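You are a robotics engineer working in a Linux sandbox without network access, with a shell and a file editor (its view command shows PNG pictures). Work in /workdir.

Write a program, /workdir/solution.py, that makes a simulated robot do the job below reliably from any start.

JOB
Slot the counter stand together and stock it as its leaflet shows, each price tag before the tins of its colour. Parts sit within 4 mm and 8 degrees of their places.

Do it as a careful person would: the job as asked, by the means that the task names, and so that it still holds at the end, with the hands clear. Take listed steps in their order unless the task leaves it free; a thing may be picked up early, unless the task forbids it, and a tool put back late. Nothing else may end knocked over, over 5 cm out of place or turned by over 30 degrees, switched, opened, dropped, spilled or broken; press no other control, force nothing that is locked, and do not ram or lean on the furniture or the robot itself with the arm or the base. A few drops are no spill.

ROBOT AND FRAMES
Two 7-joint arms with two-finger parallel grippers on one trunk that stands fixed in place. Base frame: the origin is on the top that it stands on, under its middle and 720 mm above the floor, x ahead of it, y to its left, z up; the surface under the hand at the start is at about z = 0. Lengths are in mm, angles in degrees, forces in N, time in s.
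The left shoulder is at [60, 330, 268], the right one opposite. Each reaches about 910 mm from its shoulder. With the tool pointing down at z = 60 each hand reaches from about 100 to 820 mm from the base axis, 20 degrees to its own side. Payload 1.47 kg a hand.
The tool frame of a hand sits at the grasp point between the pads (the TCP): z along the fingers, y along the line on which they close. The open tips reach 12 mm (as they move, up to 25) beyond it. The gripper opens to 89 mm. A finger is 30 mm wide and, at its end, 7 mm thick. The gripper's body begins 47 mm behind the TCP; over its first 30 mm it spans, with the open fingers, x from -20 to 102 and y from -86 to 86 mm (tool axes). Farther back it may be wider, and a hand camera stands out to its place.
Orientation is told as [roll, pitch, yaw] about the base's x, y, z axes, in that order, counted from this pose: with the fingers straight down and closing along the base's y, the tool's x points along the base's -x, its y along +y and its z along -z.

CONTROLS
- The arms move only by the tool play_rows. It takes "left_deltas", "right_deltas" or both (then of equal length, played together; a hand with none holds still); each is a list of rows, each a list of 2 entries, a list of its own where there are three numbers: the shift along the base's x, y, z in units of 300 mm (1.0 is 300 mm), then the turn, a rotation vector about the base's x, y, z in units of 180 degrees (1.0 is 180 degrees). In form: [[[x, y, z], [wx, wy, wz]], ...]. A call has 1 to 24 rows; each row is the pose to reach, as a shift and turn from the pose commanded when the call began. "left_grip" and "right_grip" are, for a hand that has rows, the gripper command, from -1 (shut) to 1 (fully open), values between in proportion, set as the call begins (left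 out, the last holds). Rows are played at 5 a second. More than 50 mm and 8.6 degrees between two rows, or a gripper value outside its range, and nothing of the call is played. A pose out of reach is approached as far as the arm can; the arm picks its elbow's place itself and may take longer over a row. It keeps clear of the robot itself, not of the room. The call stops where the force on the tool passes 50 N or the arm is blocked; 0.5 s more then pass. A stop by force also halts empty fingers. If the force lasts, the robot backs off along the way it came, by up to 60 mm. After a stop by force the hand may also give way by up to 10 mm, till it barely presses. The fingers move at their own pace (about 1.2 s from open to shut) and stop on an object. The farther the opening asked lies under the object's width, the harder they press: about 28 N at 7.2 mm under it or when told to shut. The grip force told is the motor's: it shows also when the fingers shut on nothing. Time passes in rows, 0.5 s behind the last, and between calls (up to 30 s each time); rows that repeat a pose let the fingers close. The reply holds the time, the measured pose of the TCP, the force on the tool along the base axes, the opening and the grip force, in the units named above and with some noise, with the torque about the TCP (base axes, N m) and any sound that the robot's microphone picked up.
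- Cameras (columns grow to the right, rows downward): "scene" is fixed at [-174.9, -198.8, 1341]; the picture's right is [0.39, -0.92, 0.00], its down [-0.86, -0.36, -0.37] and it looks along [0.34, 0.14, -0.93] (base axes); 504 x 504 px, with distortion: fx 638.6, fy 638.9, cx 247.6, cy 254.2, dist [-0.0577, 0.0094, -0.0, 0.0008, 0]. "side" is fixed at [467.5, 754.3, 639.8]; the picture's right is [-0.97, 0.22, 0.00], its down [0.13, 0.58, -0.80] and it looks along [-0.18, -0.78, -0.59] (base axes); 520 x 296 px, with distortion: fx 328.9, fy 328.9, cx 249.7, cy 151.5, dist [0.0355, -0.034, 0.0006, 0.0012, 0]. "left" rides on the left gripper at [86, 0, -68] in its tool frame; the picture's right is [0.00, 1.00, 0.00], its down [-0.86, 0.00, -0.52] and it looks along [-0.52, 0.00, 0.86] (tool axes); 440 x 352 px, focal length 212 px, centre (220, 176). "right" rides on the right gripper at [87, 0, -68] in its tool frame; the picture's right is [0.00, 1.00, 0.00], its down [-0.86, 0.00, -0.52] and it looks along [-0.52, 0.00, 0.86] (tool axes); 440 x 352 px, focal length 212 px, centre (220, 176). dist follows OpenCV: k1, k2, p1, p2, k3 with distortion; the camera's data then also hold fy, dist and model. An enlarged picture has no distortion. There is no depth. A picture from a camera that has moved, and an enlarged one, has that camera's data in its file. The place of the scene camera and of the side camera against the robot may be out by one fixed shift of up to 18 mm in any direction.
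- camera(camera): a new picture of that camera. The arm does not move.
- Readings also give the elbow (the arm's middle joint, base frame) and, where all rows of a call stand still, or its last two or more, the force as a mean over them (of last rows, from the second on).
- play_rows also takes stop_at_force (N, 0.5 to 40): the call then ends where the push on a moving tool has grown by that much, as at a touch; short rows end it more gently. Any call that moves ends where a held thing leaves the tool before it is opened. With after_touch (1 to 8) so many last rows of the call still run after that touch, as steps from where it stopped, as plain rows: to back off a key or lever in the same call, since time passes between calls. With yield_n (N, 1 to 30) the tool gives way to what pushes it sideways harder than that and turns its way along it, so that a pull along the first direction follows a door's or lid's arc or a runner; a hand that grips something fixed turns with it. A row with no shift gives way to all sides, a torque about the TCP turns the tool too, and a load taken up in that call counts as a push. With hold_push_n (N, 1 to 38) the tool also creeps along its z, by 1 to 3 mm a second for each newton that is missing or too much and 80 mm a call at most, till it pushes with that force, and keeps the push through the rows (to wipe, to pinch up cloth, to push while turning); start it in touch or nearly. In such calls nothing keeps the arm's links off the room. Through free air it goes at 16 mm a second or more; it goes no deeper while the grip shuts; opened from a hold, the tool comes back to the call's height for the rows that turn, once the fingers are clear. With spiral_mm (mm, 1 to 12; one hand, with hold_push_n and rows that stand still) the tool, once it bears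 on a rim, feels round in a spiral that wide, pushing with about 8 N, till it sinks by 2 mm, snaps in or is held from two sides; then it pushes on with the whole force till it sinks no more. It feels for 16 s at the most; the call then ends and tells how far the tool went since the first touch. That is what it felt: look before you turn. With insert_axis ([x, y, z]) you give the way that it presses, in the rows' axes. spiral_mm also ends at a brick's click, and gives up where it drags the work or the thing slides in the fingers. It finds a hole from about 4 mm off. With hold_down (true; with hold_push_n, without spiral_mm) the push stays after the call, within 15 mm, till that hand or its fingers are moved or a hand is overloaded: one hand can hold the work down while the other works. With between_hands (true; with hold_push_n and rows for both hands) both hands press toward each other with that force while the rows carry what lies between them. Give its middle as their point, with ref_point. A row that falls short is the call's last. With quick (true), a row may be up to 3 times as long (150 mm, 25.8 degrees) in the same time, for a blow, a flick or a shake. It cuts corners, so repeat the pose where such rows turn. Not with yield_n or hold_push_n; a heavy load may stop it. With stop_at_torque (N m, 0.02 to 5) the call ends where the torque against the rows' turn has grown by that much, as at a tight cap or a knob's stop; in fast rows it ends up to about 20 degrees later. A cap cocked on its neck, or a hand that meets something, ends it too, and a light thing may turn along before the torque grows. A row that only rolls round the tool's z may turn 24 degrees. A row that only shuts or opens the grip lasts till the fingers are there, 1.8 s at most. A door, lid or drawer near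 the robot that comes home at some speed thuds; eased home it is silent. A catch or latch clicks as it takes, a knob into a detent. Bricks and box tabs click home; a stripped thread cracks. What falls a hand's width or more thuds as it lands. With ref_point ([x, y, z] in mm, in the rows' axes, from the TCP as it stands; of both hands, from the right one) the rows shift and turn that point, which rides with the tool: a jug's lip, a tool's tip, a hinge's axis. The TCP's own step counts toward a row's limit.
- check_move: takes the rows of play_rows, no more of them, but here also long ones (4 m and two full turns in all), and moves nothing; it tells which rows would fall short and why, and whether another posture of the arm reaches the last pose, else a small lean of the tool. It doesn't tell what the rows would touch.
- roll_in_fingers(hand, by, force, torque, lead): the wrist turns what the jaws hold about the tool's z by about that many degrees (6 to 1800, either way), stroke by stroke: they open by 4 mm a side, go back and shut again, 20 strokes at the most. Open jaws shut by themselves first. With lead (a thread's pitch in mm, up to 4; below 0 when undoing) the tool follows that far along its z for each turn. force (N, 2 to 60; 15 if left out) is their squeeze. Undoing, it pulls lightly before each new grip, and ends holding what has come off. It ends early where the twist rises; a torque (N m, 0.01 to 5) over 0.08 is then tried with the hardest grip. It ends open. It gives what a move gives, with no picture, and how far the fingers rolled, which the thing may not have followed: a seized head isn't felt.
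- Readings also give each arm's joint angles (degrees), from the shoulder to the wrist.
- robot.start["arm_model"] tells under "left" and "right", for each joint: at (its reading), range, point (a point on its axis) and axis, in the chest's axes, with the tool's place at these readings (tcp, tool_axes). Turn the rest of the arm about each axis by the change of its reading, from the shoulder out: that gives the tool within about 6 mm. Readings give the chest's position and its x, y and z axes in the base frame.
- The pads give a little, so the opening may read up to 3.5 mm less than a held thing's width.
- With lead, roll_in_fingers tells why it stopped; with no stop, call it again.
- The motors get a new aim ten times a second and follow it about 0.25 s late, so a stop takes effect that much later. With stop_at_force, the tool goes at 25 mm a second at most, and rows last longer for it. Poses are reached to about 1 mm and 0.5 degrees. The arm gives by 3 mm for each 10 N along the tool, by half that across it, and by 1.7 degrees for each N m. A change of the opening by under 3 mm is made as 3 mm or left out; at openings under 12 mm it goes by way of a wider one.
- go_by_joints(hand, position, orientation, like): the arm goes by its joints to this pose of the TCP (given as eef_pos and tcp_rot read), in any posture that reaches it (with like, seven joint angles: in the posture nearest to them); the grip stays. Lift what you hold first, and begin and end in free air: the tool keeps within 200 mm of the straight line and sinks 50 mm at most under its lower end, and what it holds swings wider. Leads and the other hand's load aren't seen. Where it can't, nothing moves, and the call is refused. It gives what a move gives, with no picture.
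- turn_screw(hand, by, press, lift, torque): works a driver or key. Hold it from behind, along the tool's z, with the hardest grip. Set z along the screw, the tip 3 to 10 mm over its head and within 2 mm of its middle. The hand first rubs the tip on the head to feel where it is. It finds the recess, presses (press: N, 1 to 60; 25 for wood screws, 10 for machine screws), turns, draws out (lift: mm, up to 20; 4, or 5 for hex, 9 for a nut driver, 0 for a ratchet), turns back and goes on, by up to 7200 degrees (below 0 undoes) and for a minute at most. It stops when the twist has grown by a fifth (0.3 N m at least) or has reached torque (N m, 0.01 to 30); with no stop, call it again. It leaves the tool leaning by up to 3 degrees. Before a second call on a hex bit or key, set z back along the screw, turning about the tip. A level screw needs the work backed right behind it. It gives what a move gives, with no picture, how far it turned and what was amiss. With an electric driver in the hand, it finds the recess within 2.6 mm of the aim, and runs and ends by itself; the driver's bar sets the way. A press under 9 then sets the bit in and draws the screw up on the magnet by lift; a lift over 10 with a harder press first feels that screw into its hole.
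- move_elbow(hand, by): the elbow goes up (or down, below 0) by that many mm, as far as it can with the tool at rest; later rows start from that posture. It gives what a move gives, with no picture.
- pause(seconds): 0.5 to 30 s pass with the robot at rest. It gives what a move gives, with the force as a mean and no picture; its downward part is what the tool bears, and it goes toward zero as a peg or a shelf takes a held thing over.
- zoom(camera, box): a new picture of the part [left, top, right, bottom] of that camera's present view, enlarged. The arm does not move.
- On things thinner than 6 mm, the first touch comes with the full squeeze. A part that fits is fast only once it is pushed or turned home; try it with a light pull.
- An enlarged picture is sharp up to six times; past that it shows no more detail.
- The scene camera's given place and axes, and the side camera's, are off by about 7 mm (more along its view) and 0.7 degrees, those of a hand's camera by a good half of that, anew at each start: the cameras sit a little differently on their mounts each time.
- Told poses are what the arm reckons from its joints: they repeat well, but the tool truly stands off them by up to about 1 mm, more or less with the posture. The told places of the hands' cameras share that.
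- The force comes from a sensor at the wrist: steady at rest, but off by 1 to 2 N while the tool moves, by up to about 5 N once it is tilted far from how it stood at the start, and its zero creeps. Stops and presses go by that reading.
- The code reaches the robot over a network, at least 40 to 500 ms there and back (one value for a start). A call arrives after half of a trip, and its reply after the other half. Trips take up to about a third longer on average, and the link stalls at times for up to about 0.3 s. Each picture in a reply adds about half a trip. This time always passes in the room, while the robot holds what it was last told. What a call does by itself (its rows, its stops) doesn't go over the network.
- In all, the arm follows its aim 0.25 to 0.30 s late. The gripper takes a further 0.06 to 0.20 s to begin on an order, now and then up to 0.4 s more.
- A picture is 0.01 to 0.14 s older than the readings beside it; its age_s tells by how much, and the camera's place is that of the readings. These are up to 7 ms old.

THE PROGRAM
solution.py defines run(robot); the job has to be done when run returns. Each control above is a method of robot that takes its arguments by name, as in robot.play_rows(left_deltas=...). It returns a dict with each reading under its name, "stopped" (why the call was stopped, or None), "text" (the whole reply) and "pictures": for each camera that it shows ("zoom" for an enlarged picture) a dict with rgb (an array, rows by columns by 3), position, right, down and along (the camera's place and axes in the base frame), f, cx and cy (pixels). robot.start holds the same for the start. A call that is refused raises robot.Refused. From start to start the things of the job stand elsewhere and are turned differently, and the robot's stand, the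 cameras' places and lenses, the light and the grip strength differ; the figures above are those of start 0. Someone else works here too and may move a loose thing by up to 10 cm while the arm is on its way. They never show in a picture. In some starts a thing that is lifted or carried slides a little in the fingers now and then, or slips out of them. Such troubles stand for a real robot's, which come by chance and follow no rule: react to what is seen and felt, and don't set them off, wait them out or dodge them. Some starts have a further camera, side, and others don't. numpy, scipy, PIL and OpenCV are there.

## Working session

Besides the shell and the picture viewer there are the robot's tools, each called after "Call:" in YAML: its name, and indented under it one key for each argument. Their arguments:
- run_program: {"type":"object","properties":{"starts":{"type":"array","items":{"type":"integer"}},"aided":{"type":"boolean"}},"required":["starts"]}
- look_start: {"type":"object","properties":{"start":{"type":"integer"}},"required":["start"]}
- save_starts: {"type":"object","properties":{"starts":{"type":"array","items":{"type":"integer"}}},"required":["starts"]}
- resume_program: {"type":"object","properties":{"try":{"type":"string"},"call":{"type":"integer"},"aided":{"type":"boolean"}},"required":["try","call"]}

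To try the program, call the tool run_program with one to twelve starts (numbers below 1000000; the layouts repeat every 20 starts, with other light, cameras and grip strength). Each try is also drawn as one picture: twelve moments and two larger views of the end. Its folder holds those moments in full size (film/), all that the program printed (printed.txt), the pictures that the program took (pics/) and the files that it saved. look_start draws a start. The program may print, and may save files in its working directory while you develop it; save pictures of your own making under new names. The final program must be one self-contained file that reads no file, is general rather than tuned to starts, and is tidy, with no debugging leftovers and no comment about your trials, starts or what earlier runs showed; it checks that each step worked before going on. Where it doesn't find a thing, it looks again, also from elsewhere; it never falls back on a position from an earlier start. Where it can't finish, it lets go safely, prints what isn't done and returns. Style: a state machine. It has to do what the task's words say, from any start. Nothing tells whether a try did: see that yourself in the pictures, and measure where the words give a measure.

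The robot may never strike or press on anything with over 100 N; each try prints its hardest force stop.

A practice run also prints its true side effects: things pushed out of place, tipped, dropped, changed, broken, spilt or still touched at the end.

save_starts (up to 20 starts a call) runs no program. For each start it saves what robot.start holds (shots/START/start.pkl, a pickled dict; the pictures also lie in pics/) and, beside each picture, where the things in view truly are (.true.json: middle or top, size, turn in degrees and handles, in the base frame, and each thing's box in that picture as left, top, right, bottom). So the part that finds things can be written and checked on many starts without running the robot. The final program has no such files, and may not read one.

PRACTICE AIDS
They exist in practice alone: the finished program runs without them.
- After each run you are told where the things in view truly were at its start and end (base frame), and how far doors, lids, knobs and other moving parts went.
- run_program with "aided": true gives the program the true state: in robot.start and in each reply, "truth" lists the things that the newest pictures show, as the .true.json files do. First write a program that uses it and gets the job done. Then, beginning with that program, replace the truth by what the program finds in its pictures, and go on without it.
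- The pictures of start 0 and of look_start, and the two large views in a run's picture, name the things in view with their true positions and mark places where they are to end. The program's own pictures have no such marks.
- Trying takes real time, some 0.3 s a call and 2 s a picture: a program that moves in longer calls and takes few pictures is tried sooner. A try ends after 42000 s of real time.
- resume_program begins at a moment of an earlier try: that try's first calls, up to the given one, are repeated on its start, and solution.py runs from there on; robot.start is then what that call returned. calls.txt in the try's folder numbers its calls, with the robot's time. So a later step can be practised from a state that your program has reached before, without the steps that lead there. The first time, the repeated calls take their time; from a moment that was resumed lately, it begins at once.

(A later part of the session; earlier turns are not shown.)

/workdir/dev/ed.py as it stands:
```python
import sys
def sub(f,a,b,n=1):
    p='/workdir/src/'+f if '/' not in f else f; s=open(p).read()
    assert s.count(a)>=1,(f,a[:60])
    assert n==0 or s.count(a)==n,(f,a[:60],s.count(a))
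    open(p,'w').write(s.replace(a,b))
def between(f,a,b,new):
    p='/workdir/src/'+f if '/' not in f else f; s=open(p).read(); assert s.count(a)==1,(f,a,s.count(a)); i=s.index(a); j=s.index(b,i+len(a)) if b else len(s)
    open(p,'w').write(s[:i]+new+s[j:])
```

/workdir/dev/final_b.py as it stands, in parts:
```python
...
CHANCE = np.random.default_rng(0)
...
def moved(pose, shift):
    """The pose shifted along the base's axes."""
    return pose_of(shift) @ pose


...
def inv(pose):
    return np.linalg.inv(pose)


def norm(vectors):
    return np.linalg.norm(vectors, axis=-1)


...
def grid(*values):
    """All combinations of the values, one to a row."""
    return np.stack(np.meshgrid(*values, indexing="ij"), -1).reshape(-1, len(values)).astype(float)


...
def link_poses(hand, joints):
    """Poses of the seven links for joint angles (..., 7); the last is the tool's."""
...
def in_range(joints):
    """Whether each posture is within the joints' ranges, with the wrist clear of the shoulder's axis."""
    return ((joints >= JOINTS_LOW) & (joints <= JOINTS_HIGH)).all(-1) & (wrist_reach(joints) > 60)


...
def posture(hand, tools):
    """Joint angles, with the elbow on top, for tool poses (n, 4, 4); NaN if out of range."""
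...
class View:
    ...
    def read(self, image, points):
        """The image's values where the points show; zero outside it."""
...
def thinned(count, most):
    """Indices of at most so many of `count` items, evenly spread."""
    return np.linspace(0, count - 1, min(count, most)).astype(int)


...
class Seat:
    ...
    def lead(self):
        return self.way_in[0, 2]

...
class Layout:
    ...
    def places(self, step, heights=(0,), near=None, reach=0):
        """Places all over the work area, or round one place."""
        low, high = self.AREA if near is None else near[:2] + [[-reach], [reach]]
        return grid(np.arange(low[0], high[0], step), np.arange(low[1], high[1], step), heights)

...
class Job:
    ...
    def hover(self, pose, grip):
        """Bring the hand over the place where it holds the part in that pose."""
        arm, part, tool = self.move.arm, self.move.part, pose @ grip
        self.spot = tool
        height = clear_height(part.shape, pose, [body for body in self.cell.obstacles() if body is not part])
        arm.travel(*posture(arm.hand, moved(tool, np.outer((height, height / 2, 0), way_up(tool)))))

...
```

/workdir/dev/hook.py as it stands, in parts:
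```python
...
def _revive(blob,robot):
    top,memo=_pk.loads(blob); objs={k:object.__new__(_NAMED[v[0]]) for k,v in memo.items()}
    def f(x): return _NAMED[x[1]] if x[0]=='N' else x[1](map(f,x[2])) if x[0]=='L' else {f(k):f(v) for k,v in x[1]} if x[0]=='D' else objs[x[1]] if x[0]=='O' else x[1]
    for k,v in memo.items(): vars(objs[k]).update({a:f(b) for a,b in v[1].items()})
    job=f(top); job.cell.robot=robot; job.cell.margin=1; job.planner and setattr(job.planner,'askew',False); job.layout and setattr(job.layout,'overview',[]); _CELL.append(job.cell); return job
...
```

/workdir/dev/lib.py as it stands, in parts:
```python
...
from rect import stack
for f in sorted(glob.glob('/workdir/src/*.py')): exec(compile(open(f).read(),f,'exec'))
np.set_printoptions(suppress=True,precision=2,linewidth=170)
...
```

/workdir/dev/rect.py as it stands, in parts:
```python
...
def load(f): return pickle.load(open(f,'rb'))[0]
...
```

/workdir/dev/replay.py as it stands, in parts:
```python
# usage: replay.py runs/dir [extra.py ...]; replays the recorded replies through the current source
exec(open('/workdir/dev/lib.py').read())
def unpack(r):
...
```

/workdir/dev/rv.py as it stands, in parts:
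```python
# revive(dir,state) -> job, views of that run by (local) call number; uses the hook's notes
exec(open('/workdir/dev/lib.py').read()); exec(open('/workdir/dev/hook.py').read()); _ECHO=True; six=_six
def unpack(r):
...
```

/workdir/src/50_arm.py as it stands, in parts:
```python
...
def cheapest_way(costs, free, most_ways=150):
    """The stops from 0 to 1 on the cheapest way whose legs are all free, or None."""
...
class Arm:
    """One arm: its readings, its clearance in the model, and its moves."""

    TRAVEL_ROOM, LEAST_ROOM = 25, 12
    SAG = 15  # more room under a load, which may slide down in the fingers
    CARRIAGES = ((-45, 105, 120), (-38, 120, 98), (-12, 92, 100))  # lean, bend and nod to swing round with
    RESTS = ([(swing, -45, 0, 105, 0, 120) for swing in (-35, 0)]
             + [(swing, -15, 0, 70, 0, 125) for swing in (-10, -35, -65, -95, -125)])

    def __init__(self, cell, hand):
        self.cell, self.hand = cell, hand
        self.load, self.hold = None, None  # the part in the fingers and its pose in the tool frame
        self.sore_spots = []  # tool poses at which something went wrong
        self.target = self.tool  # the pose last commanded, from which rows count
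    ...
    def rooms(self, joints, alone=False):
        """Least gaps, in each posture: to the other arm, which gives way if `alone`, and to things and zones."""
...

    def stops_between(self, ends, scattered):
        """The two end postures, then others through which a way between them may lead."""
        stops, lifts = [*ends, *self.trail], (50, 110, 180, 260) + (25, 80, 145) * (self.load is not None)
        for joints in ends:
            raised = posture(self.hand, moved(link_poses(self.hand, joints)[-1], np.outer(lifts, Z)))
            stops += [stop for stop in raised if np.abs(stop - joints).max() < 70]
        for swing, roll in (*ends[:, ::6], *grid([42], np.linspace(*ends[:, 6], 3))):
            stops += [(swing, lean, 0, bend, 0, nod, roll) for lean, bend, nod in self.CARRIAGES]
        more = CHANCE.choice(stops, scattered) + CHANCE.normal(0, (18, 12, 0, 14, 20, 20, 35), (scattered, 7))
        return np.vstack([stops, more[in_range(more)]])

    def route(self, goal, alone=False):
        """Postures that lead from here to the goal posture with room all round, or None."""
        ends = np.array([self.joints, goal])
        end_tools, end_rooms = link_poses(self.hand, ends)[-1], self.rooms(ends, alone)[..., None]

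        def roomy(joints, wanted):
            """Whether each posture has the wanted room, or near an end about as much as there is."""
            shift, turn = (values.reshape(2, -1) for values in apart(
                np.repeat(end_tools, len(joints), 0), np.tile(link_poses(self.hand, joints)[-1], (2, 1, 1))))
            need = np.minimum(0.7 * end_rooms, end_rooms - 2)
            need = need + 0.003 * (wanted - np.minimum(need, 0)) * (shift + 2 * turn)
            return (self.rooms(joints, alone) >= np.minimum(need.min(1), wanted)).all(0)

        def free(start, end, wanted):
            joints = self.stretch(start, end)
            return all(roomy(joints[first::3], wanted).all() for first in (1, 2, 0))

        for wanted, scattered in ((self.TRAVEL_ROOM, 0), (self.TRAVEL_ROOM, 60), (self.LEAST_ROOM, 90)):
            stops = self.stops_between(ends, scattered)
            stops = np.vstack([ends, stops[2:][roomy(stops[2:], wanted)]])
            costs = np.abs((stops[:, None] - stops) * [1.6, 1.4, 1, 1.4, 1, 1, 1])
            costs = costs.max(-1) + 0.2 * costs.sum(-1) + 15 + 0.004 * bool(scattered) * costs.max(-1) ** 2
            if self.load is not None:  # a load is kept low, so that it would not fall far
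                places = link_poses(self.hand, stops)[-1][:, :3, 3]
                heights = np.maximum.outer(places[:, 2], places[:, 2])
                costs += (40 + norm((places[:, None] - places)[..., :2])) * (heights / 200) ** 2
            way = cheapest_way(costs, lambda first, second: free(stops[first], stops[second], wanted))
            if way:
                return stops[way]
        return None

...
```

```bash
cd /workdir && cat > /tmp/e.py <<'E'
exec(open('/workdir/dev/ed.py').read())
A='50_arm.py'
between(A,'    def stops_between(self, ends, scattered):','    def route(self','''    def stops_between(self, ends, scattered):
        """Postures through which a way between the two end postures may lead."""
        stops = [*ends, *self.trail]
        for joints in ends:
            raised = posture(self.hand, moved(link_poses(self.hand, joints)[-1], np.outer((50, 110, 180, 260), Z)))
            stops += [stop for stop in raised if np.abs(stop - joints).max() < 70]
        for swing, roll in (*ends[:, ::6], *grid([42], np.linspace(*ends[:, 6], 3))):
            stops += [(swing, lean, 0, bend, 0, nod, roll) for lean, bend, nod in self.CARRIAGES]
        more = CHANCE.choice(stops, scattered) + CHANCE.normal(0, self.SCATTER, (scattered, 7))
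        return np.vstack([stops[2:], more[in_range(more)]])

    def low_stops(self, ends):
        """Postures scattered round the straight way between the two, with the hand low."""
        stops = np.linspace(*ends, 3000) + CHANCE.normal(0, self.SCATTER, (3000, 7)) * (0.5, 1, 1, 1, 0.5, 1, 1)
        heights = link_poses(self.hand, stops)[-1][:, 2, 3]
        stops = stops[in_range(stops) & (heights > 130) & (heights < 350)]
        return stops[thinned(len(stops), 400)]

    def leg_costs(self, stops, scattered):
        """What it costs to go from each posture to each other; among scattered ones, short legs are the surer."""
        turns = np.abs((stops[:, None] - stops) * [1.6, 1.4, 1, 1.4, 1, 1, 1])
        return turns.max(-1) + 0.2 * turns.sum(-1) + 15 + scattered * turns.max(-1) ** 2

''')
between(A,'        for wanted, scattered in ((self.TRAVEL_ROOM, 0),','            way = cheapest_way(','''        tries = [(self.TRAVEL_ROOM, 0, False), (self.TRAVEL_ROOM, 60, False), (self.LEAST_ROOM, 90, False)]
        for wanted, scattered, low in [(self.TRAVEL_ROOM, 0, True)] * (self.load is not None) + tries:
            stops = np.vstack([self.stops_between(ends, scattered), *(self.low_stops(ends) if low else ())])
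            stops = np.vstack([ends, stops[roomy(stops, wanted)]])
            costs = self.leg_costs(stops, QUAD if low else 0.004 * bool(scattered))
            heights = link_poses(self.hand, stops)[-1][:, 2, 3]
            if low:
                costs *= (np.maximum.outer(heights, heights) / 200) ** 2
            elif self.load is not None:
                costs += 0.3 * heights
''')
sub(A,'''    CARRIAGES =''','''    SCATTER = (18, 12, 0, 14, 20, 20, 35)  # of each joint, in the search for a way
    CARRIAGES =''')
E
python3 /tmp/e.py; sed -i 's/^rows={}/rows={}; QUAD=float(os.environ.get("Q",0.02))/' /tmp/r.py; nproc; (Q=0.01 python3 /tmp/r.py > /tmp/o1 &  Q=0.04 python3 /tmp/r.py > /tmp/o2; wait); cat /tmp/o1 /tmp/o2
```

```text
2
055_start111 170 none
legs strides zmax zmean length cpu*10
board 56 [  3   8 205 184 477  20] [  4   9 302 258 582  30] [  6  11 423 294 793  38] [   7   15  577  386 1135   55]
tag 40 [  3  10 164 145 481  13] [  3  13 409 259 807  44] [  4  17 504 325 997  83] [   5   19  504  368 1209  114]
tin 73 [  3   9 326 241 502  21] [  3  12 418 324 833  56] [  4  13 504 362 965  93] [   7   16  578  440 1405  200]
055_start111 170 none
056_start201 67 none
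057_start205 139 none
057_start205 141 none
legs strides zmax zmean length cpu*10
board 56 [  4   8 213 187 546  15] [  5  11 337 256 658  24] [  8  14 431 307 871  37] [  10   17  577  381 1135   68]
tag 39 [  3  10 164 144 538  12] [  5  12 389 250 763  37] [   6   17  504  327 1031   74] [   8   19  580  375 1209  112]
tin 71 [  3   9 322 228 511  16] [  4  11 416 319 769  45] [  6  14 504 356 916  75] [  10   16  578  440 1054  265]
```

```bash
cd /workdir && cat > /tmp/e.py <<'E'
exec(open('/workdir/dev/ed.py').read())
A='50_arm.py'
sub(A,'''            heights = link_poses(self.hand, stops)[-1][:, 2, 3]
            if low:
                costs *= (np.maximum.outer(heights, heights) / 200) ** 2
''','''            places = link_poses(self.hand, stops)[-1][:, :3, 3]
            heights = places[:, 2]
            if low:
                costs *= (np.maximum.outer(heights, heights) / 200) ** 2
                costs += ENDW * norm((places[:, None] - places)[..., :2]) * np.maximum(1 - np.minimum.outer(room, room) / 35, 0)
''')
sub(A,'''            costs = self.leg_costs(stops, QUAD''','''            room = self.rooms(stops, alone).min(0)
            costs = self.leg_costs(stops, QUAD''')
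E
python3 /tmp/e.py; sed -i 's/^rows={};/ENDW=float(os.environ["E"]); rows={};/' /tmp/r.py; (E=5 Q=0.015 python3 /tmp/r.py > /tmp/o1 &  E=30 Q=0.015 python3 /tmp/r.py v > /tmp/o2; wait); cat /tmp/o1 /tmp/o2 | cut -c1-170
```

```text
057_start205 139 none
057_start205 141 none
legs strides zmax zmean length cpu*10
board 56 [  5   9 229 196 560  13] [  6  11 337 267 634  21] [  7  13 431 307 833  33] [   8   14  595  381 1135   52]
tag 40 [  4  11 193 166 612  14] [  5  14 409 250 866  49] [   7   17  504  327 1029   76] [   8   19  504  368 1209  298]
tin 72 [  4  10 345 242 510  13] [  5  12 370 271 703  31] [  7  13 415 330 868  55] [  10   18  578  446 1066  143]
055_start111 70 strawberry tag right [[165, -374, 108], [144, -470, 503], [181, -220, 503], [391, -40, 142]]
055_start126 40 middle board right [[270, 290, 112], [266, -3, 429], [266, -3, 219], [266, -3, 169]]
056_start201 58 strawberry tag right [[220, -374, 98], [220, -374, 148], [181, -220, 503], [303, 88, 132]]
056_start201 67 pandan tag right [[345, -143, 88], [345, -143, 138], [345, -143, 198], [345, -143, 268], [288, -195, 408], [201, -247, 503], [217, -426, 134], [293, -514,
056_start201 76 pandan tag right [[295, -511, 84], [295, -511, 134], [266, -496, 408], [181, -220, 503], [260, 92, 130]]
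056_start201 101 strawberry tin right [[293, -509, 140], [228, -562, 298], [181, -220, 503], [308, -12, 321]]
056_start203 57 front board right [[226, 239, 110], [618, -59, 513], [310, -96, 144]]
056_start203 66 strawberry tag right [[219, -421, 93], [219, -421, 273], [188, -228, 503], [266, -105, 127]]
056_start203 152 vanilla tin left [[352, -324, 154], [352, -324, 264], [205, -32, 454], [371, -57, 223]]
057_start204 48 middle board right [[271, 288, 111], [271, 288, 291], [257, -152, 408], [244, 15, 168]]
057_start205 74 strawberry tag right [[206, -468, 93], [206, -468, 273], [181, -220, 503], [342, -65, 127]]
057_start205 139 none
057_start205 141 none
057_start205 150 pandan tin right [[274, -454, 139], [274, -454, 189], [181, -220, 503], [287, -71, 208]]
057_start205 159 vanilla tin right [[353, -381, 141], [274, -454, 189], [181, -220, 503], [234, -41, 210]]
057_start207 63 strawberry tag right [[199, -395, 99], [199, -395, 209], [181, -220, 503], [284, 46, 134]]
057_start207 95 vanilla tag right [[139, -543, 86], [139, -543, 136], [181, -220, 503], [283, -86, 133]]
057_start207 106 strawberry tin right [[343, -389, 144], [231, -394, 192], [181, -220, 503], [383, 27, 322]]
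057_start207 142 pandan tin right [[267, -537, 135], [246, -519, 408], [181, -220, 503], [316, -32, 208]]
061_start312 42 header board left [[343, 379, 576], [418, 256, 272], [376, 140, 247], [334, 32, 336], [334, 32, 286]]
061_start312 45 header board left [[343, 379, 577], [355, 281, 325], [368, 305, 250], [385, 83, 251], [334, 32, 336], [334, 32, 286]]
061_start312 54 middle board right [[273, 287, 111], [171, -209, 503], [333, -33, 169]]
061_start312 63 front board right [[229, 289, 111], [273, 287, 111], [350, -68, 454], [332, -99, 144]]
061_start312 125 pandan tin right [[342, -379, 577], [221, -355, 503], [260, -159, 343], [334, -1, 368], [334, -1, 318]]
061_start312 137 vanilla tin right [[342, -378, 576], [260, -155, 408], [328, -84, 347], [397, -2, 368], [397, -2, 318]]
legs strides zmax zmean length cpu*10
board 56 [  5   9 229 202 563  13] [  6  12 337 267 665  21] [  8  12 431 307 823  30] [   9   14  577  363 1164   45]
tag 40 [  5  10 215 177 611  13] [  6  15 409 245 866  27] [   7   17  504  325 1048   60] [   8   21  504  368 1209   97]
tin 72 [  5  10 368 256 576  11] [  6  12 372 276 715  25] [  7  14 451 336 854  65] [  10   16  578  432 1037  111]
```

```bash
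cd /workdir && cat > /tmp/e.py <<'E'
exec(open('/workdir/dev/ed.py').read())
A='50_arm.py'
between(A,'    def leg_costs(self, stops, scattered):','    def route(self','''    def leg_costs(self, stops, scattered, low):
        """What it costs to go from each posture to each other; the first two are the ends.

        Among scattered postures, short legs are the surer. A low way rises from its ends before it goes across.
        """
        turns = np.abs((stops[:, None] - stops) * [1.6, 1.4, 1, 1.4, 1, 1, 1])
        costs = turns.max(-1) + 0.2 * turns.sum(-1) + 15 + (0.004 * scattered + 0.015 * low) * turns.max(-1) ** 2
        places, heights = np.split(link_poses(self.hand, stops)[-1][:, :3, 3], [2], axis=1)
        if not low:
            return costs + 0.3 * heights.T * (self.load is not None)
        across = norm(places[:, None] - places) * (np.arange(len(stops)) < 2)
        return costs * (np.maximum(heights, heights.T) / 200) ** 2 + 4 * (across + across.T)

''')
between(A,'            room = self.rooms(stops, alone).min(0)','            way = cheapest_way(','''            costs = self.leg_costs(stops, scattered > 0, low)
''')
sub(A,'''        """Postures that lead from here to the goal posture with room all round, or None."""''','''        """Postures that lead from here to the goal posture with room all round, or None.

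        A load is kept low if it can be, so that it would not fall far.
        """''')
E
python3 /tmp/e.py; cat > /tmp/h.py <<'E'
import sys
exec(open('/workdir/dev/lib.py').read().replace('/workdir/src/',sys.argv[1])); exec(open('/workdir/dev/hook.py').read())
for d,s in (('055_start111',170),('056_start201',67),('057_start205',74),('057_start205',139),('057_start205',141)):
    job=_revive(pickle.load(open(f'/workdir/runs/{d}/jobs.pkl','rb'))[s][2],None); m=job.move; a=m.arm; got=[]
    a.travel=lambda *g:got.extend(g); job.hover(m.goal,inv(a.hold)); ends=np.array([a.joints,got[0]]); t=time.time()
    print(d,s,m.part.name,a.hand,ends.astype(int).tolist(),link_poses(a.hand,ends)[-1][:,:3,3].astype(int).tolist(),a.rooms(ends,True)[1:4].T.astype(int).tolist(),sum(a.route(got[0],True) is not None for _ in range(8)),'of 8',int(time.time()-t)//8,'s')
E
(E=5 python3 /tmp/r.py > /tmp/o1 &  (python3 /tmp/h.py /workdir/src/; python3 /tmp/h.py /workdir/dev/src_bak_b/ | sed 's/\[.*\]//') > /tmp/o2; wait); cat /tmp/o1 /tmp/o2 | cut -c1-230
```

```text
057_start205 139 none
057_start205 141 none
legs strides zmax zmean length cpu*10
board 56 [  5  10 229 194 540  16] [  6  11 337 262 666  28] [  8  13 435 302 773  39] [  10   16  578  363 1135   66]
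tag 40 [  4  11 191 155 489  13] [  5  13 380 248 826  35] [  6  17 504 325 997  75] [   8   19  504  368 1209  105]
tin 72 [  5   9 363 246 534  16] [  6  11 373 281 727  31] [  7  14 453 335 878  69] [  10   19  578  446 1221  270]
055_start111 170 vanilla tin left [[70, 39, 0, 76, -9, 61, -105], [38, -7, 0, 126, 6, 67, 37]] [[305, -278, 142], [354, 65, 211]] [[30, 10, 34], [40, 20, 16]] 8 of 8 6 s
056_start201 67 pandan tag right [[30, -6, 5, 149, -6, 43, 140], [-33, -22, 0, 165, -12, 34, 76]] [[345, -143, 88], [296, -503, 90]] [[24, 14, 21], [40, 31, 40]] 5 of 8 8 s
057_start205 74 strawberry tag right [[-56, -18, -3, 159, 16, 65, 22], [56, -6, 0, 145, -42, 47, -62]] [[206, -468, 93], [342, -65, 127]] [[40, 25, 17], [40, 30, 17]] 8 of 8 8 s
057_start205 139 strawberry tin right [[-26, -30, 1, 161, 7, 41, 149], [40, -13, 0, 131, -3, 70, -18]] [[350, -457, 147], [341, -102, 216]] [[27, 7, 29], [40, 21, 17]] 2 of 8 12 s
057_start205 141 strawberry tin right [[-26, -30, 1, 161, 7, 41, 149], [40, -13, 0, 131, -3, 70, -18]] [[350, -457, 147], [341, -102, 216]] [[27, 7, 29], [40, 21, 17]] 3 of 8 12 s
055_start111 170 vanilla tin left  8 of 8 3 s
056_start201 67 pandan tag right  6 of 8 6 s
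057_start205 74 strawberry tag right  8 of 8 2 s
057_start205 139 strawberry tin right  5 of 8 5 s
057_start205 141 strawberry tin right  6 of 8 4 s
```

```bash
cd /workdir && md5sum solution.py dev/final_b.py && wc -l src/*.py && diff -r src dev/src_bak_b | head -200
```

```text
481b0af7ef5686ae52490c84eae96b8a  solution.py
481b0af7ef5686ae52490c84eae96b8a  dev/final_b.py
   230 src/10_geometry.py
   175 src/20_models.py
   141 src/30_kinematics.py
   378 src/40_vision.py
   320 src/50_arm.py
   129 src/60_cell.py
    65 src/65_seats.py
   205 src/70_grips.py
   512 src/80_layout.py
   154 src/85_planner.py
   447 src/90_job.py
  2756 total
diff -r src/50_arm.py dev/src_bak_b/50_arm.py
79,80d78
<     SAG = 15  # more room under a load, which may slide down in the fingers
<     SCATTER = (18, 12, 0, 14, 20, 20, 35)  # of each joint, in the search for a way
155d152
<                 rooms.append(room_for(points - self.SAG * Z, 0, bodies))
167c164
<         """Postures through which a way between the two end postures may lead."""
---
>         """The two end postures, then others through which a way between them may lead."""
174,195c171,172
<         more = CHANCE.choice(stops, scattered) + CHANCE.normal(0, self.SCATTER, (scattered, 7))
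<         return np.vstack([stops[2:], more[in_range(more)]])
< 
<     def low_stops(self, ends):
<         """Postures scattered round the straight way between the two, with the hand low."""
<         stops = np.linspace(*ends, 3000) + CHANCE.normal(0, self.SCATTER, (3000, 7)) * (0.5, 1, 1, 1, 0.5, 1, 1)
<         heights = link_poses(self.hand, stops)[-1][:, 2, 3]
<         stops = stops[in_range(stops) & (heights > 130) & (heights < 350)]
<         return stops[thinned(len(stops), 400)]
< 
<     def leg_costs(self, stops, scattered, low):
<         """What it costs to go from each posture to each other; the first two are the ends.
< 
<         Among scattered postures, short legs are the surer. A low way rises from its ends before it goes across.
<         """
<         turns = np.abs((stops[:, None] - stops) * [1.6, 1.4, 1, 1.4, 1, 1, 1])
<         costs = turns.max(-1) + 0.2 * turns.sum(-1) + 15 + (0.004 * scattered + 0.015 * low) * turns.max(-1) ** 2
<         places, heights = np.split(link_poses(self.hand, stops)[-1][:, :3, 3], [2], axis=1)
<         if not low:
<             return costs + 0.3 * heights.T * (self.load is not None)
<         across = norm(places[:, None] - places) * (np.arange(len(stops)) < 2)
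<         return costs * (np.maximum(heights, heights.T) / 200) ** 2 + 4 * (across + across.T)
---
>         more = CHANCE.choice(stops, scattered) + CHANCE.normal(0, (18, 12, 0, 14, 20, 20, 35), (scattered, 7))
>         return np.vstack([stops, more[in_range(more)]])
198,201c175
<         """Postures that lead from here to the goal posture with room all round, or None.
< 
<         A load is kept low if it can be, so that it would not fall far.
<         """
---
>         """Postures that lead from here to the goal posture with room all round, or None."""
217,221c191,197
<         tries = [(self.TRAVEL_ROOM, 0, False), (self.TRAVEL_ROOM, 60, False), (self.LEAST_ROOM, 90, False)]
<         for wanted, scattered, low in [(self.TRAVEL_ROOM, 0, True)] * (self.load is not None) + tries:
<             stops = np.vstack([self.stops_between(ends, scattered), *(self.low_stops(ends) if low else ())])
<             stops = np.vstack([ends, stops[roomy(stops, wanted)]])
<             costs = self.leg_costs(stops, scattered > 0, low)
---
>         for wanted, scattered in ((self.TRAVEL_ROOM, 0), (self.TRAVEL_ROOM, 60), (self.LEAST_ROOM, 90)):
>             stops = self.stops_between(ends, scattered)
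>             stops = np.vstack([ends, stops[2:][roomy(stops[2:], wanted)]])
>             costs = np.abs((stops[:, None] - stops) * [1.6, 1.4, 1, 1.4, 1, 1, 1])
>             costs = costs.max(-1) + 0.2 * costs.sum(-1) + 15 + 0.004 * bool(scattered) * costs.max(-1) ** 2
>             if self.load is not None:
>                 costs += 0.3 * link_poses(self.hand, stops)[-1][:, 2, 3]
238c214
<             for joints in strides(start, end, careful=self.cell.whim > 0 or self.load is not None):
---
>             for joints in strides(start, end, careful=self.cell.whim > 0):
```

```bash
cd /workdir && cat src/50_arm.py
```

```text
# -------------------------------------------------------------------- arms

class Setback(Exception):
    """A step did not work; the state machine looks again and tries anew."""


class Unseen(Setback):
    """Something could not be brought into view."""


def ball_gaps(middles, radii, others, other_radii):
    """Least gap, for each set of balls in middles (n, k, 3), to the other balls."""
    squares = ((middles**2).sum(-1)[..., None] + (others**2).sum(-1)[..., None, :]
               - 2 * middles @ np.swapaxes(others, -1, -2))
    return (np.sqrt(np.maximum(squares, 0)) - radii[:, None] - other_radii).min((-1, -2))


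def room_for(middles, radii, bodies, within=40):
    """Least gap, up to `within`, from each set of balls (n, k, 3) to the bodies."""
    room = np.full(len(middles), float(within))
    reach = within + np.max(radii)
    low, high = middles.min(1) - reach, middles.max(1) + reach
    for body in bodies:
        corners = body.corners
        near = ((low < corners.max(0)) & (high > corners.min(0))).all(-1) & (room > -5)
        if near.any():
            room[near] = np.minimum(room[near], (body.distance(middles[near], reach) - radii).min(-1))
    return room


def hand_room(tools, gap, bodies, within=40):
    """Least gap from the gripper, at each tool pose, to the bodies and the table."""
    middles, radii = gripper_balls(round(gap))
    middles = apply(tools, middles)
    return np.minimum(room_for(middles, radii, bodies, within), (middles[..., 2] - radii).min(-1))


def hand_balls(tools, gap):
    """A few large balls round the gripper."""
    balls = np.array([(0, 14, 0, 26), (0, -14, 0, 26), (0, 36, -48, 28), (0, -36, -48, 28),
                      (0, 0, -105, 54), (88, 0, -80, 24)], float)
    balls[:, 1] += np.sign(balls[:, 1]) * max(gap - 50, 0) * 0.6
    return apply(tools, balls[:, :3]), balls[:, 3]


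def cheapest_way(costs, free, most_ways=150):
    """The stops from 0 to 1 on the cheapest way whose legs are all free, or None."""
    free = lru_cache(maxsize=None)(free)
    for _ in range(most_ways):
        before, way = dijkstra(costs, indices=0, return_predecessors=True)[1], [1]
        while way[0] > 0:
            way.insert(0, before[way[0]])
        if way[0] < 0:
            break
        legs = list(zip(way[:-1], way[1:]))
        blocked = next((leg for leg in legs[-1:] + legs if not free(*leg)), None)
        if blocked is None:
            return way
        costs[blocked] = np.inf
    return None


class Balls:
    """An arm's links as they stand in a camera's way."""

    def __init__(self, middles, radii):
        self.middles, self.radii = middles, radii

    def hides(self, eye, points, grown):
        rays, middles = unit(points - eye), self.middles - eye
        nearest = np.clip(rays @ middles.T, 0, norm(points - eye)[:, None])[..., None] * rays[:, None]
        return (norm(nearest - middles) < self.radii + grown).any(-1)


class Arm:
    """One arm: its readings, its clearance in the model, and its moves."""

    TRAVEL_ROOM, LEAST_ROOM = 25, 12
    SAG = 15  # more room under a load, which may slide down in the fingers
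    SCATTER = (18, 12, 0, 14, 20, 20, 35)  # of each joint, in the search for a way
    CARRIAGES = ((-45, 105, 120), (-38, 120, 98), (-12, 92, 100))  # lean, bend and nod to swing round with
    RESTS = ([(swing, -45, 0, 105, 0, 120) for swing in (-35, 0)]
             + [(swing, -15, 0, 70, 0, 125) for swing in (-10, -35, -65, -95, -125)])

    def __init__(self, cell, hand):
        self.cell, self.hand = cell, hand
        self.load, self.hold = None, None  # the part in the fingers and its pose in the tool frame
        self.sore_spots = []  # tool poses at which something went wrong
        self.target = self.tool  # the pose last commanded, from which rows count
        self.trail = []  # the postures by which the arm last came

    def reading(self, name):
        return np.array(self.cell.readings[f"{self.hand}_{name}"], float)

    @property
    def other(self):
        return next(arm for arm in self.cell.arms.values() if arm is not self)

    @property
    def tool(self):
        turn = Rotation.from_euler("xyz", self.reading("tcp_rot"), degrees=True)
        return pose_of(self.reading("eef_pos"), turn.as_rotvec(degrees=True)) @ DOWN

    @property
    def joints(self):
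        return self.reading("joint angles")

    @property
    def gap(self):
        return float(np.clip(self.reading("finger_gap"), 0, FULL_GAP))

    @property
    def force(self):
        return self.reading("ft_force")

    def screens(self, camera):
        """The parts of this arm that may hide something from that camera."""
        shapes = [fingers(round(self.gap)), HOUSING] + [CAMERA_CASE] * (camera != self.hand)
        return [Balls(*arm_balls(self.hand, self.joints))] + [Body("hand", shape, pose=self.tool) for shape in shapes]

    # clearance

    def balls(self, joints):
        """Balls round the whole arm, from its column to its load."""
        tools = link_poses(self.hand, joints)[-1]
        sets = [arm_balls(self.hand, joints), hand_balls(tools, self.gap)]
        if self.load is not None:
            spots = grid(*(span(half - 14, 30) if half > 25 else [0] for half in self.load.shape.high))
            sets.append((apply(tools @ self.hold, spots), np.full(len(spots), 22)))
        middles, radii = zip(*sets)
        return np.concatenate(middles, -2), np.concatenate(radii)

    def elbow_room(self, joints, other_joints, count=None):
        """Least gap, in each posture, to the other arm in the given one, or to so many of its first balls."""
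        middles, radii = self.other.balls(other_joints)
        return ball_gaps(*self.balls(joints), middles[:count], radii[:count]) - SELF_MARGIN

    def link_room(self, joints, bodies):
        """Least gap, in each posture, from the links to the bodies and the table, and from the hand to its column."""
        middles, radii = self.balls(joints)
        column, links = len(LINK_BALLS[0] + LINK_BALLS[1]), sum(map(len, LINK_BALLS.values()))
        return np.min([room_for(middles[:, column:links], radii[column:links], bodies),
                       (middles[:, column:links, 2] - radii[column:links]).min(-1),
                       ball_gaps(middles[:, links:], radii[links:], middles[:, :column], radii[:column])], 0)

    def rooms(self, joints, alone=False):
        """Least gaps, in each posture: to the other arm, which gives way if `alone`, and to things and zones."""
        tools = link_poses(self.hand, joints)[-1]
        rooms = [self.elbow_room(joints, self.other.joints, len(LINK_BALLS[0]) if alone else None)]
        for bodies in (self.cell.standing(), self.cell.zones()):
            rooms += [self.link_room(joints, bodies), hand_room(tools, self.gap, bodies)]
            if self.load is not None:
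                points = apply(tools @ self.hold, self.load.shape.feelers[::2])
                rooms[-1] = np.min([rooms[-1], room_for(points, 0, bodies), points[..., 2].min(-1)], 0)
                rooms.append(room_for(points - self.SAG * Z, 0, bodies))
        return np.array(rooms)

    # routes

    def stretch(self, start, end):
        """Postures, some 20 mm or 4 degrees of the tool apart, on the straight way in joint space."""
        tools = link_poses(self.hand, np.linspace(start, end, 11))[-1]
        shift, turn = apart(tools[:-1], tools[1:])
        return np.linspace(start, end, int(np.maximum(shift / 20, turn / 4).sum()) + 3)

    def stops_between(self, ends, scattered):
        """Postures through which a way between the two end postures may lead."""
        stops = [*ends, *self.trail]
        for joints in ends:
            raised = posture(self.hand, moved(link_poses(self.hand, joints)[-1], np.outer((50, 110, 180, 260), Z)))
            stops += [stop for stop in raised if np.abs(stop - joints).max() < 70]
        for swing, roll in (*ends[:, ::6], *grid([42], np.linspace(*ends[:, 6], 3))):
            stops += [(swing, lean, 0, bend, 0, nod, roll) for lean, bend, nod in self.CARRIAGES]
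        more = CHANCE.choice(stops, scattered) + CHANCE.normal(0, self.SCATTER, (scattered, 7))
        return np.vstack([stops[2:], more[in_range(more)]])

    def low_stops(self, ends):
        """Postures scattered round the straight way between the two, with the hand low."""
        stops = np.linspace(*ends, 3000) + CHANCE.normal(0, self.SCATTER, (3000, 7)) * (0.5, 1, 1, 1, 0.5, 1, 1)
        heights = link_poses(self.hand, stops)[-1][:, 2, 3]
        stops = stops[in_range(stops) & (heights > 130) & (heights < 350)]
        return stops[thinned(len(stops), 400)]

    def leg_costs(self, stops, scattered, low):
        """What it costs to go from each posture to each other; the first two are the ends.

        Among scattered postures, short legs are the surer. A low way rises from its ends before it goes across.
        """
        turns = np.abs((stops[:, None] - stops) * [1.6, 1.4, 1, 1.4, 1, 1, 1])
        costs = turns.max(-1) + 0.2 * turns.sum(-1) + 15 + (0.004 * scattered + 0.015 * low) * turns.max(-1) ** 2
        places, heights = np.split(link_poses(self.hand, stops)[-1][:, :3, 3], [2], axis=1)
        if not low:
            return costs + 0.3 * heights.T * (self.load is not None)
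        across = norm(places[:, None] - places) * (np.arange(len(stops)) < 2)
        return costs * (np.maximum(heights, heights.T) / 200) ** 2 + 4 * (across + across.T)

    def route(self, goal, alone=False):
        """Postures that lead from here to the goal posture with room all round, or None.

        A load is kept low if it can be, so that it would not fall far.
        """
        ends = np.array([self.joints, goal])
        end_tools, end_rooms = link_poses(self.hand, ends)[-1], self.rooms(ends, alone)[..., None]

        def roomy(joints, wanted):
            """Whether each posture has the wanted room, or near an end about as much as there is."""
            shift, turn = (values.reshape(2, -1) for values in apart(
                np.repeat(end_tools, len(joints), 0), np.tile(link_poses(self.hand, joints)[-1], (2, 1, 1))))
            need = np.minimum(0.7 * end_rooms, end_rooms - 2)
            need = need + 0.003 * (wanted - np.minimum(need, 0)) * (shift + 2 * turn)
            return (self.rooms(joints, alone) >= np.minimum(need.min(1), wanted)).all(0)

        def free(start, end, wanted):
            joints = self.stretch(start, end)
            return all(roomy(joints[first::3], wanted).all() for first in (1, 2, 0))

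        tries = [(self.TRAVEL_ROOM, 0, False), (self.TRAVEL_ROOM, 60, False), (self.LEAST_ROOM, 90, False)]
        for wanted, scattered, low in [(self.TRAVEL_ROOM, 0, True)] * (self.load is not None) + tries:
            stops = np.vstack([self.stops_between(ends, scattered), *(self.low_stops(ends) if low else ())])
            stops = np.vstack([ends, stops[roomy(stops, wanted)]])
            costs = self.leg_costs(stops, scattered > 0, low)
            way = cheapest_way(costs, lambda first, second: free(stops[first], stops[second], wanted))
            if way:
                return stops[way]
        return None

    # moves by the joints

    def arrived(self, tool, reply, slack=8):
        self.target = self.tool if reply["stopped"] else tool
        return not reply["stopped"] and apart(self.tool, tool)[0] < slack

    def follow(self, way):
        if way is None:
            raise Setback(f"the {self.hand} arm has no free way")
        self.trail = way
        for start, end in zip(way[:-1], way[1:]):
            for joints in strides(start, end, careful=self.cell.whim > 0 or self.load is not None):
                tool = link_poses(self.hand, joints)[-1]
                turn = Rotation.from_matrix((tool @ DOWN)[:3, :3]).as_euler("xyz", degrees=True)
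                reply = self.cell.call("go_by_joints", hand=self.hand, position=tool[:3, 3].tolist(),
                                       orientation=turn.tolist(), like=joints.tolist())
                if not self.arrived(tool, reply) or np.abs(self.joints - joints).max() > 40:
                    raise Setback(f"the {self.hand} arm did not keep to its way")

    def travel(self, goal, *later):
        """Go through free air to a posture; the other arm makes way, also for the later ones."""
        needed = np.array([goal, *later])
        if np.isnan(needed).any():
            raise Setback(f"a pose is out of the {self.hand} arm's reach")
        way = self.route(goal) if self.elbow_room(needed, self.other.joints).min() > self.TRAVEL_ROOM else None
        if way is None:
            way = self.route(goal, alone=True)
            if way is not None:
                self.other.make_way(np.vstack([needed, *map(self.stretch, way[:-1], way[1:])]))
                way = self.route(goal)
        self.follow(way)

    def rests(self):
        """Drawn-in postures beside the work, with the wrist's roll as it is."""
        return np.array([(*rest, np.clip(self.joints[6], -140, 140)) for rest in self.RESTS])

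    def make_way(self, postures):
        """Go to a rest that leaves room for these postures of the other arm."""
        rests = sorted(self.rests(), key=lambda rest: -min(self.other.elbow_room(postures, rest).min(), 60))
        if np.abs(rests[0] - self.joints).max() > 5:
            self.follow(next((way for way in map(self.route, rests) if way is not None), None))

    def park(self):
        self.make_way(self.other.joints[None])

    def draw_in(self):
        """Bring the hand up and back to its own column, through the space that the arm fills."""
        out = self.tool[:3, 3] - shoulder(self.hand)
        swing = SENSE[self.hand] * np.degrees(np.arctan2(out[1], out[0]))
        self.follow(np.array([self.joints, [swing, *self.rests()[0, 1:]]]))

    # moves of the tool

    def play(self, tools, gap=None, **options):
        """Go through the tool poses, a row each; True if the move was stopped."""
        if gap is not None:
            options[f"{self.hand}_grip"] = float(np.clip(2 * gap / FULL_GAP - 1, -1, 1))
        for first in range(0, len(tools), 22):
            some, here = tools[first:first + 22], self.target
            rows = np.stack([(some - here)[:, :3, 3] / 300, turn_of(some @ inv(here)) / 180], 1)
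            reply = self.cell.call("play_rows", **{f"{self.hand}_deltas": rows.tolist()}, **options)
            if not self.arrived(some[-1], reply, 8 + 0.5 * options.get("stop_at_force", 0)):
                return True
        return False

    def glide(self, tool, step=30, **options):
        """Go straight to the tool pose, `step` mm a row; True if the move was stopped."""
        here = self.target
        shift, turn = tool[:3, 3] - here[:3, 3], turn_of(inv(here) @ tool)
        count = int(max(norm(shift) / step, norm(turn) / min(7.5, step))) + 1
        parts = np.arange(1, count + 1)[:, None] / count
        return self.play(moved(here @ pose_of(turn=parts * turn), parts * shift), **options)

    def feel_to(self, tool, step=5, force=6):
        """Go straight to the tool pose, slowly; something in the way is a setback."""
        if self.glide(tool, step, stop_at_force=force):
            raise Setback(f"the {self.hand} hand met something")

    def set_gap(self, gap):
        if abs(gap - self.gap) > 1:
            self.play(self.target[None], gap)

    def rise(self):
        """Lift the hand straight out of any tight place."""
        tools = moved(self.tool, np.outer(np.arange(0, 260, 20), way_up(self.tool)))
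        joints = posture(self.hand, tools)
        joints[0] = self.joints
        tools, joints = tools[~np.isnan(joints[:, 0])], joints[~np.isnan(joints[:, 0])]
        free = np.minimum(self.rooms(joints, alone=True).min(0), self.TRAVEL_ROOM).argmax()
        if free:
            with suppress(Setback):
                self.glide(tools[free], 10)
```

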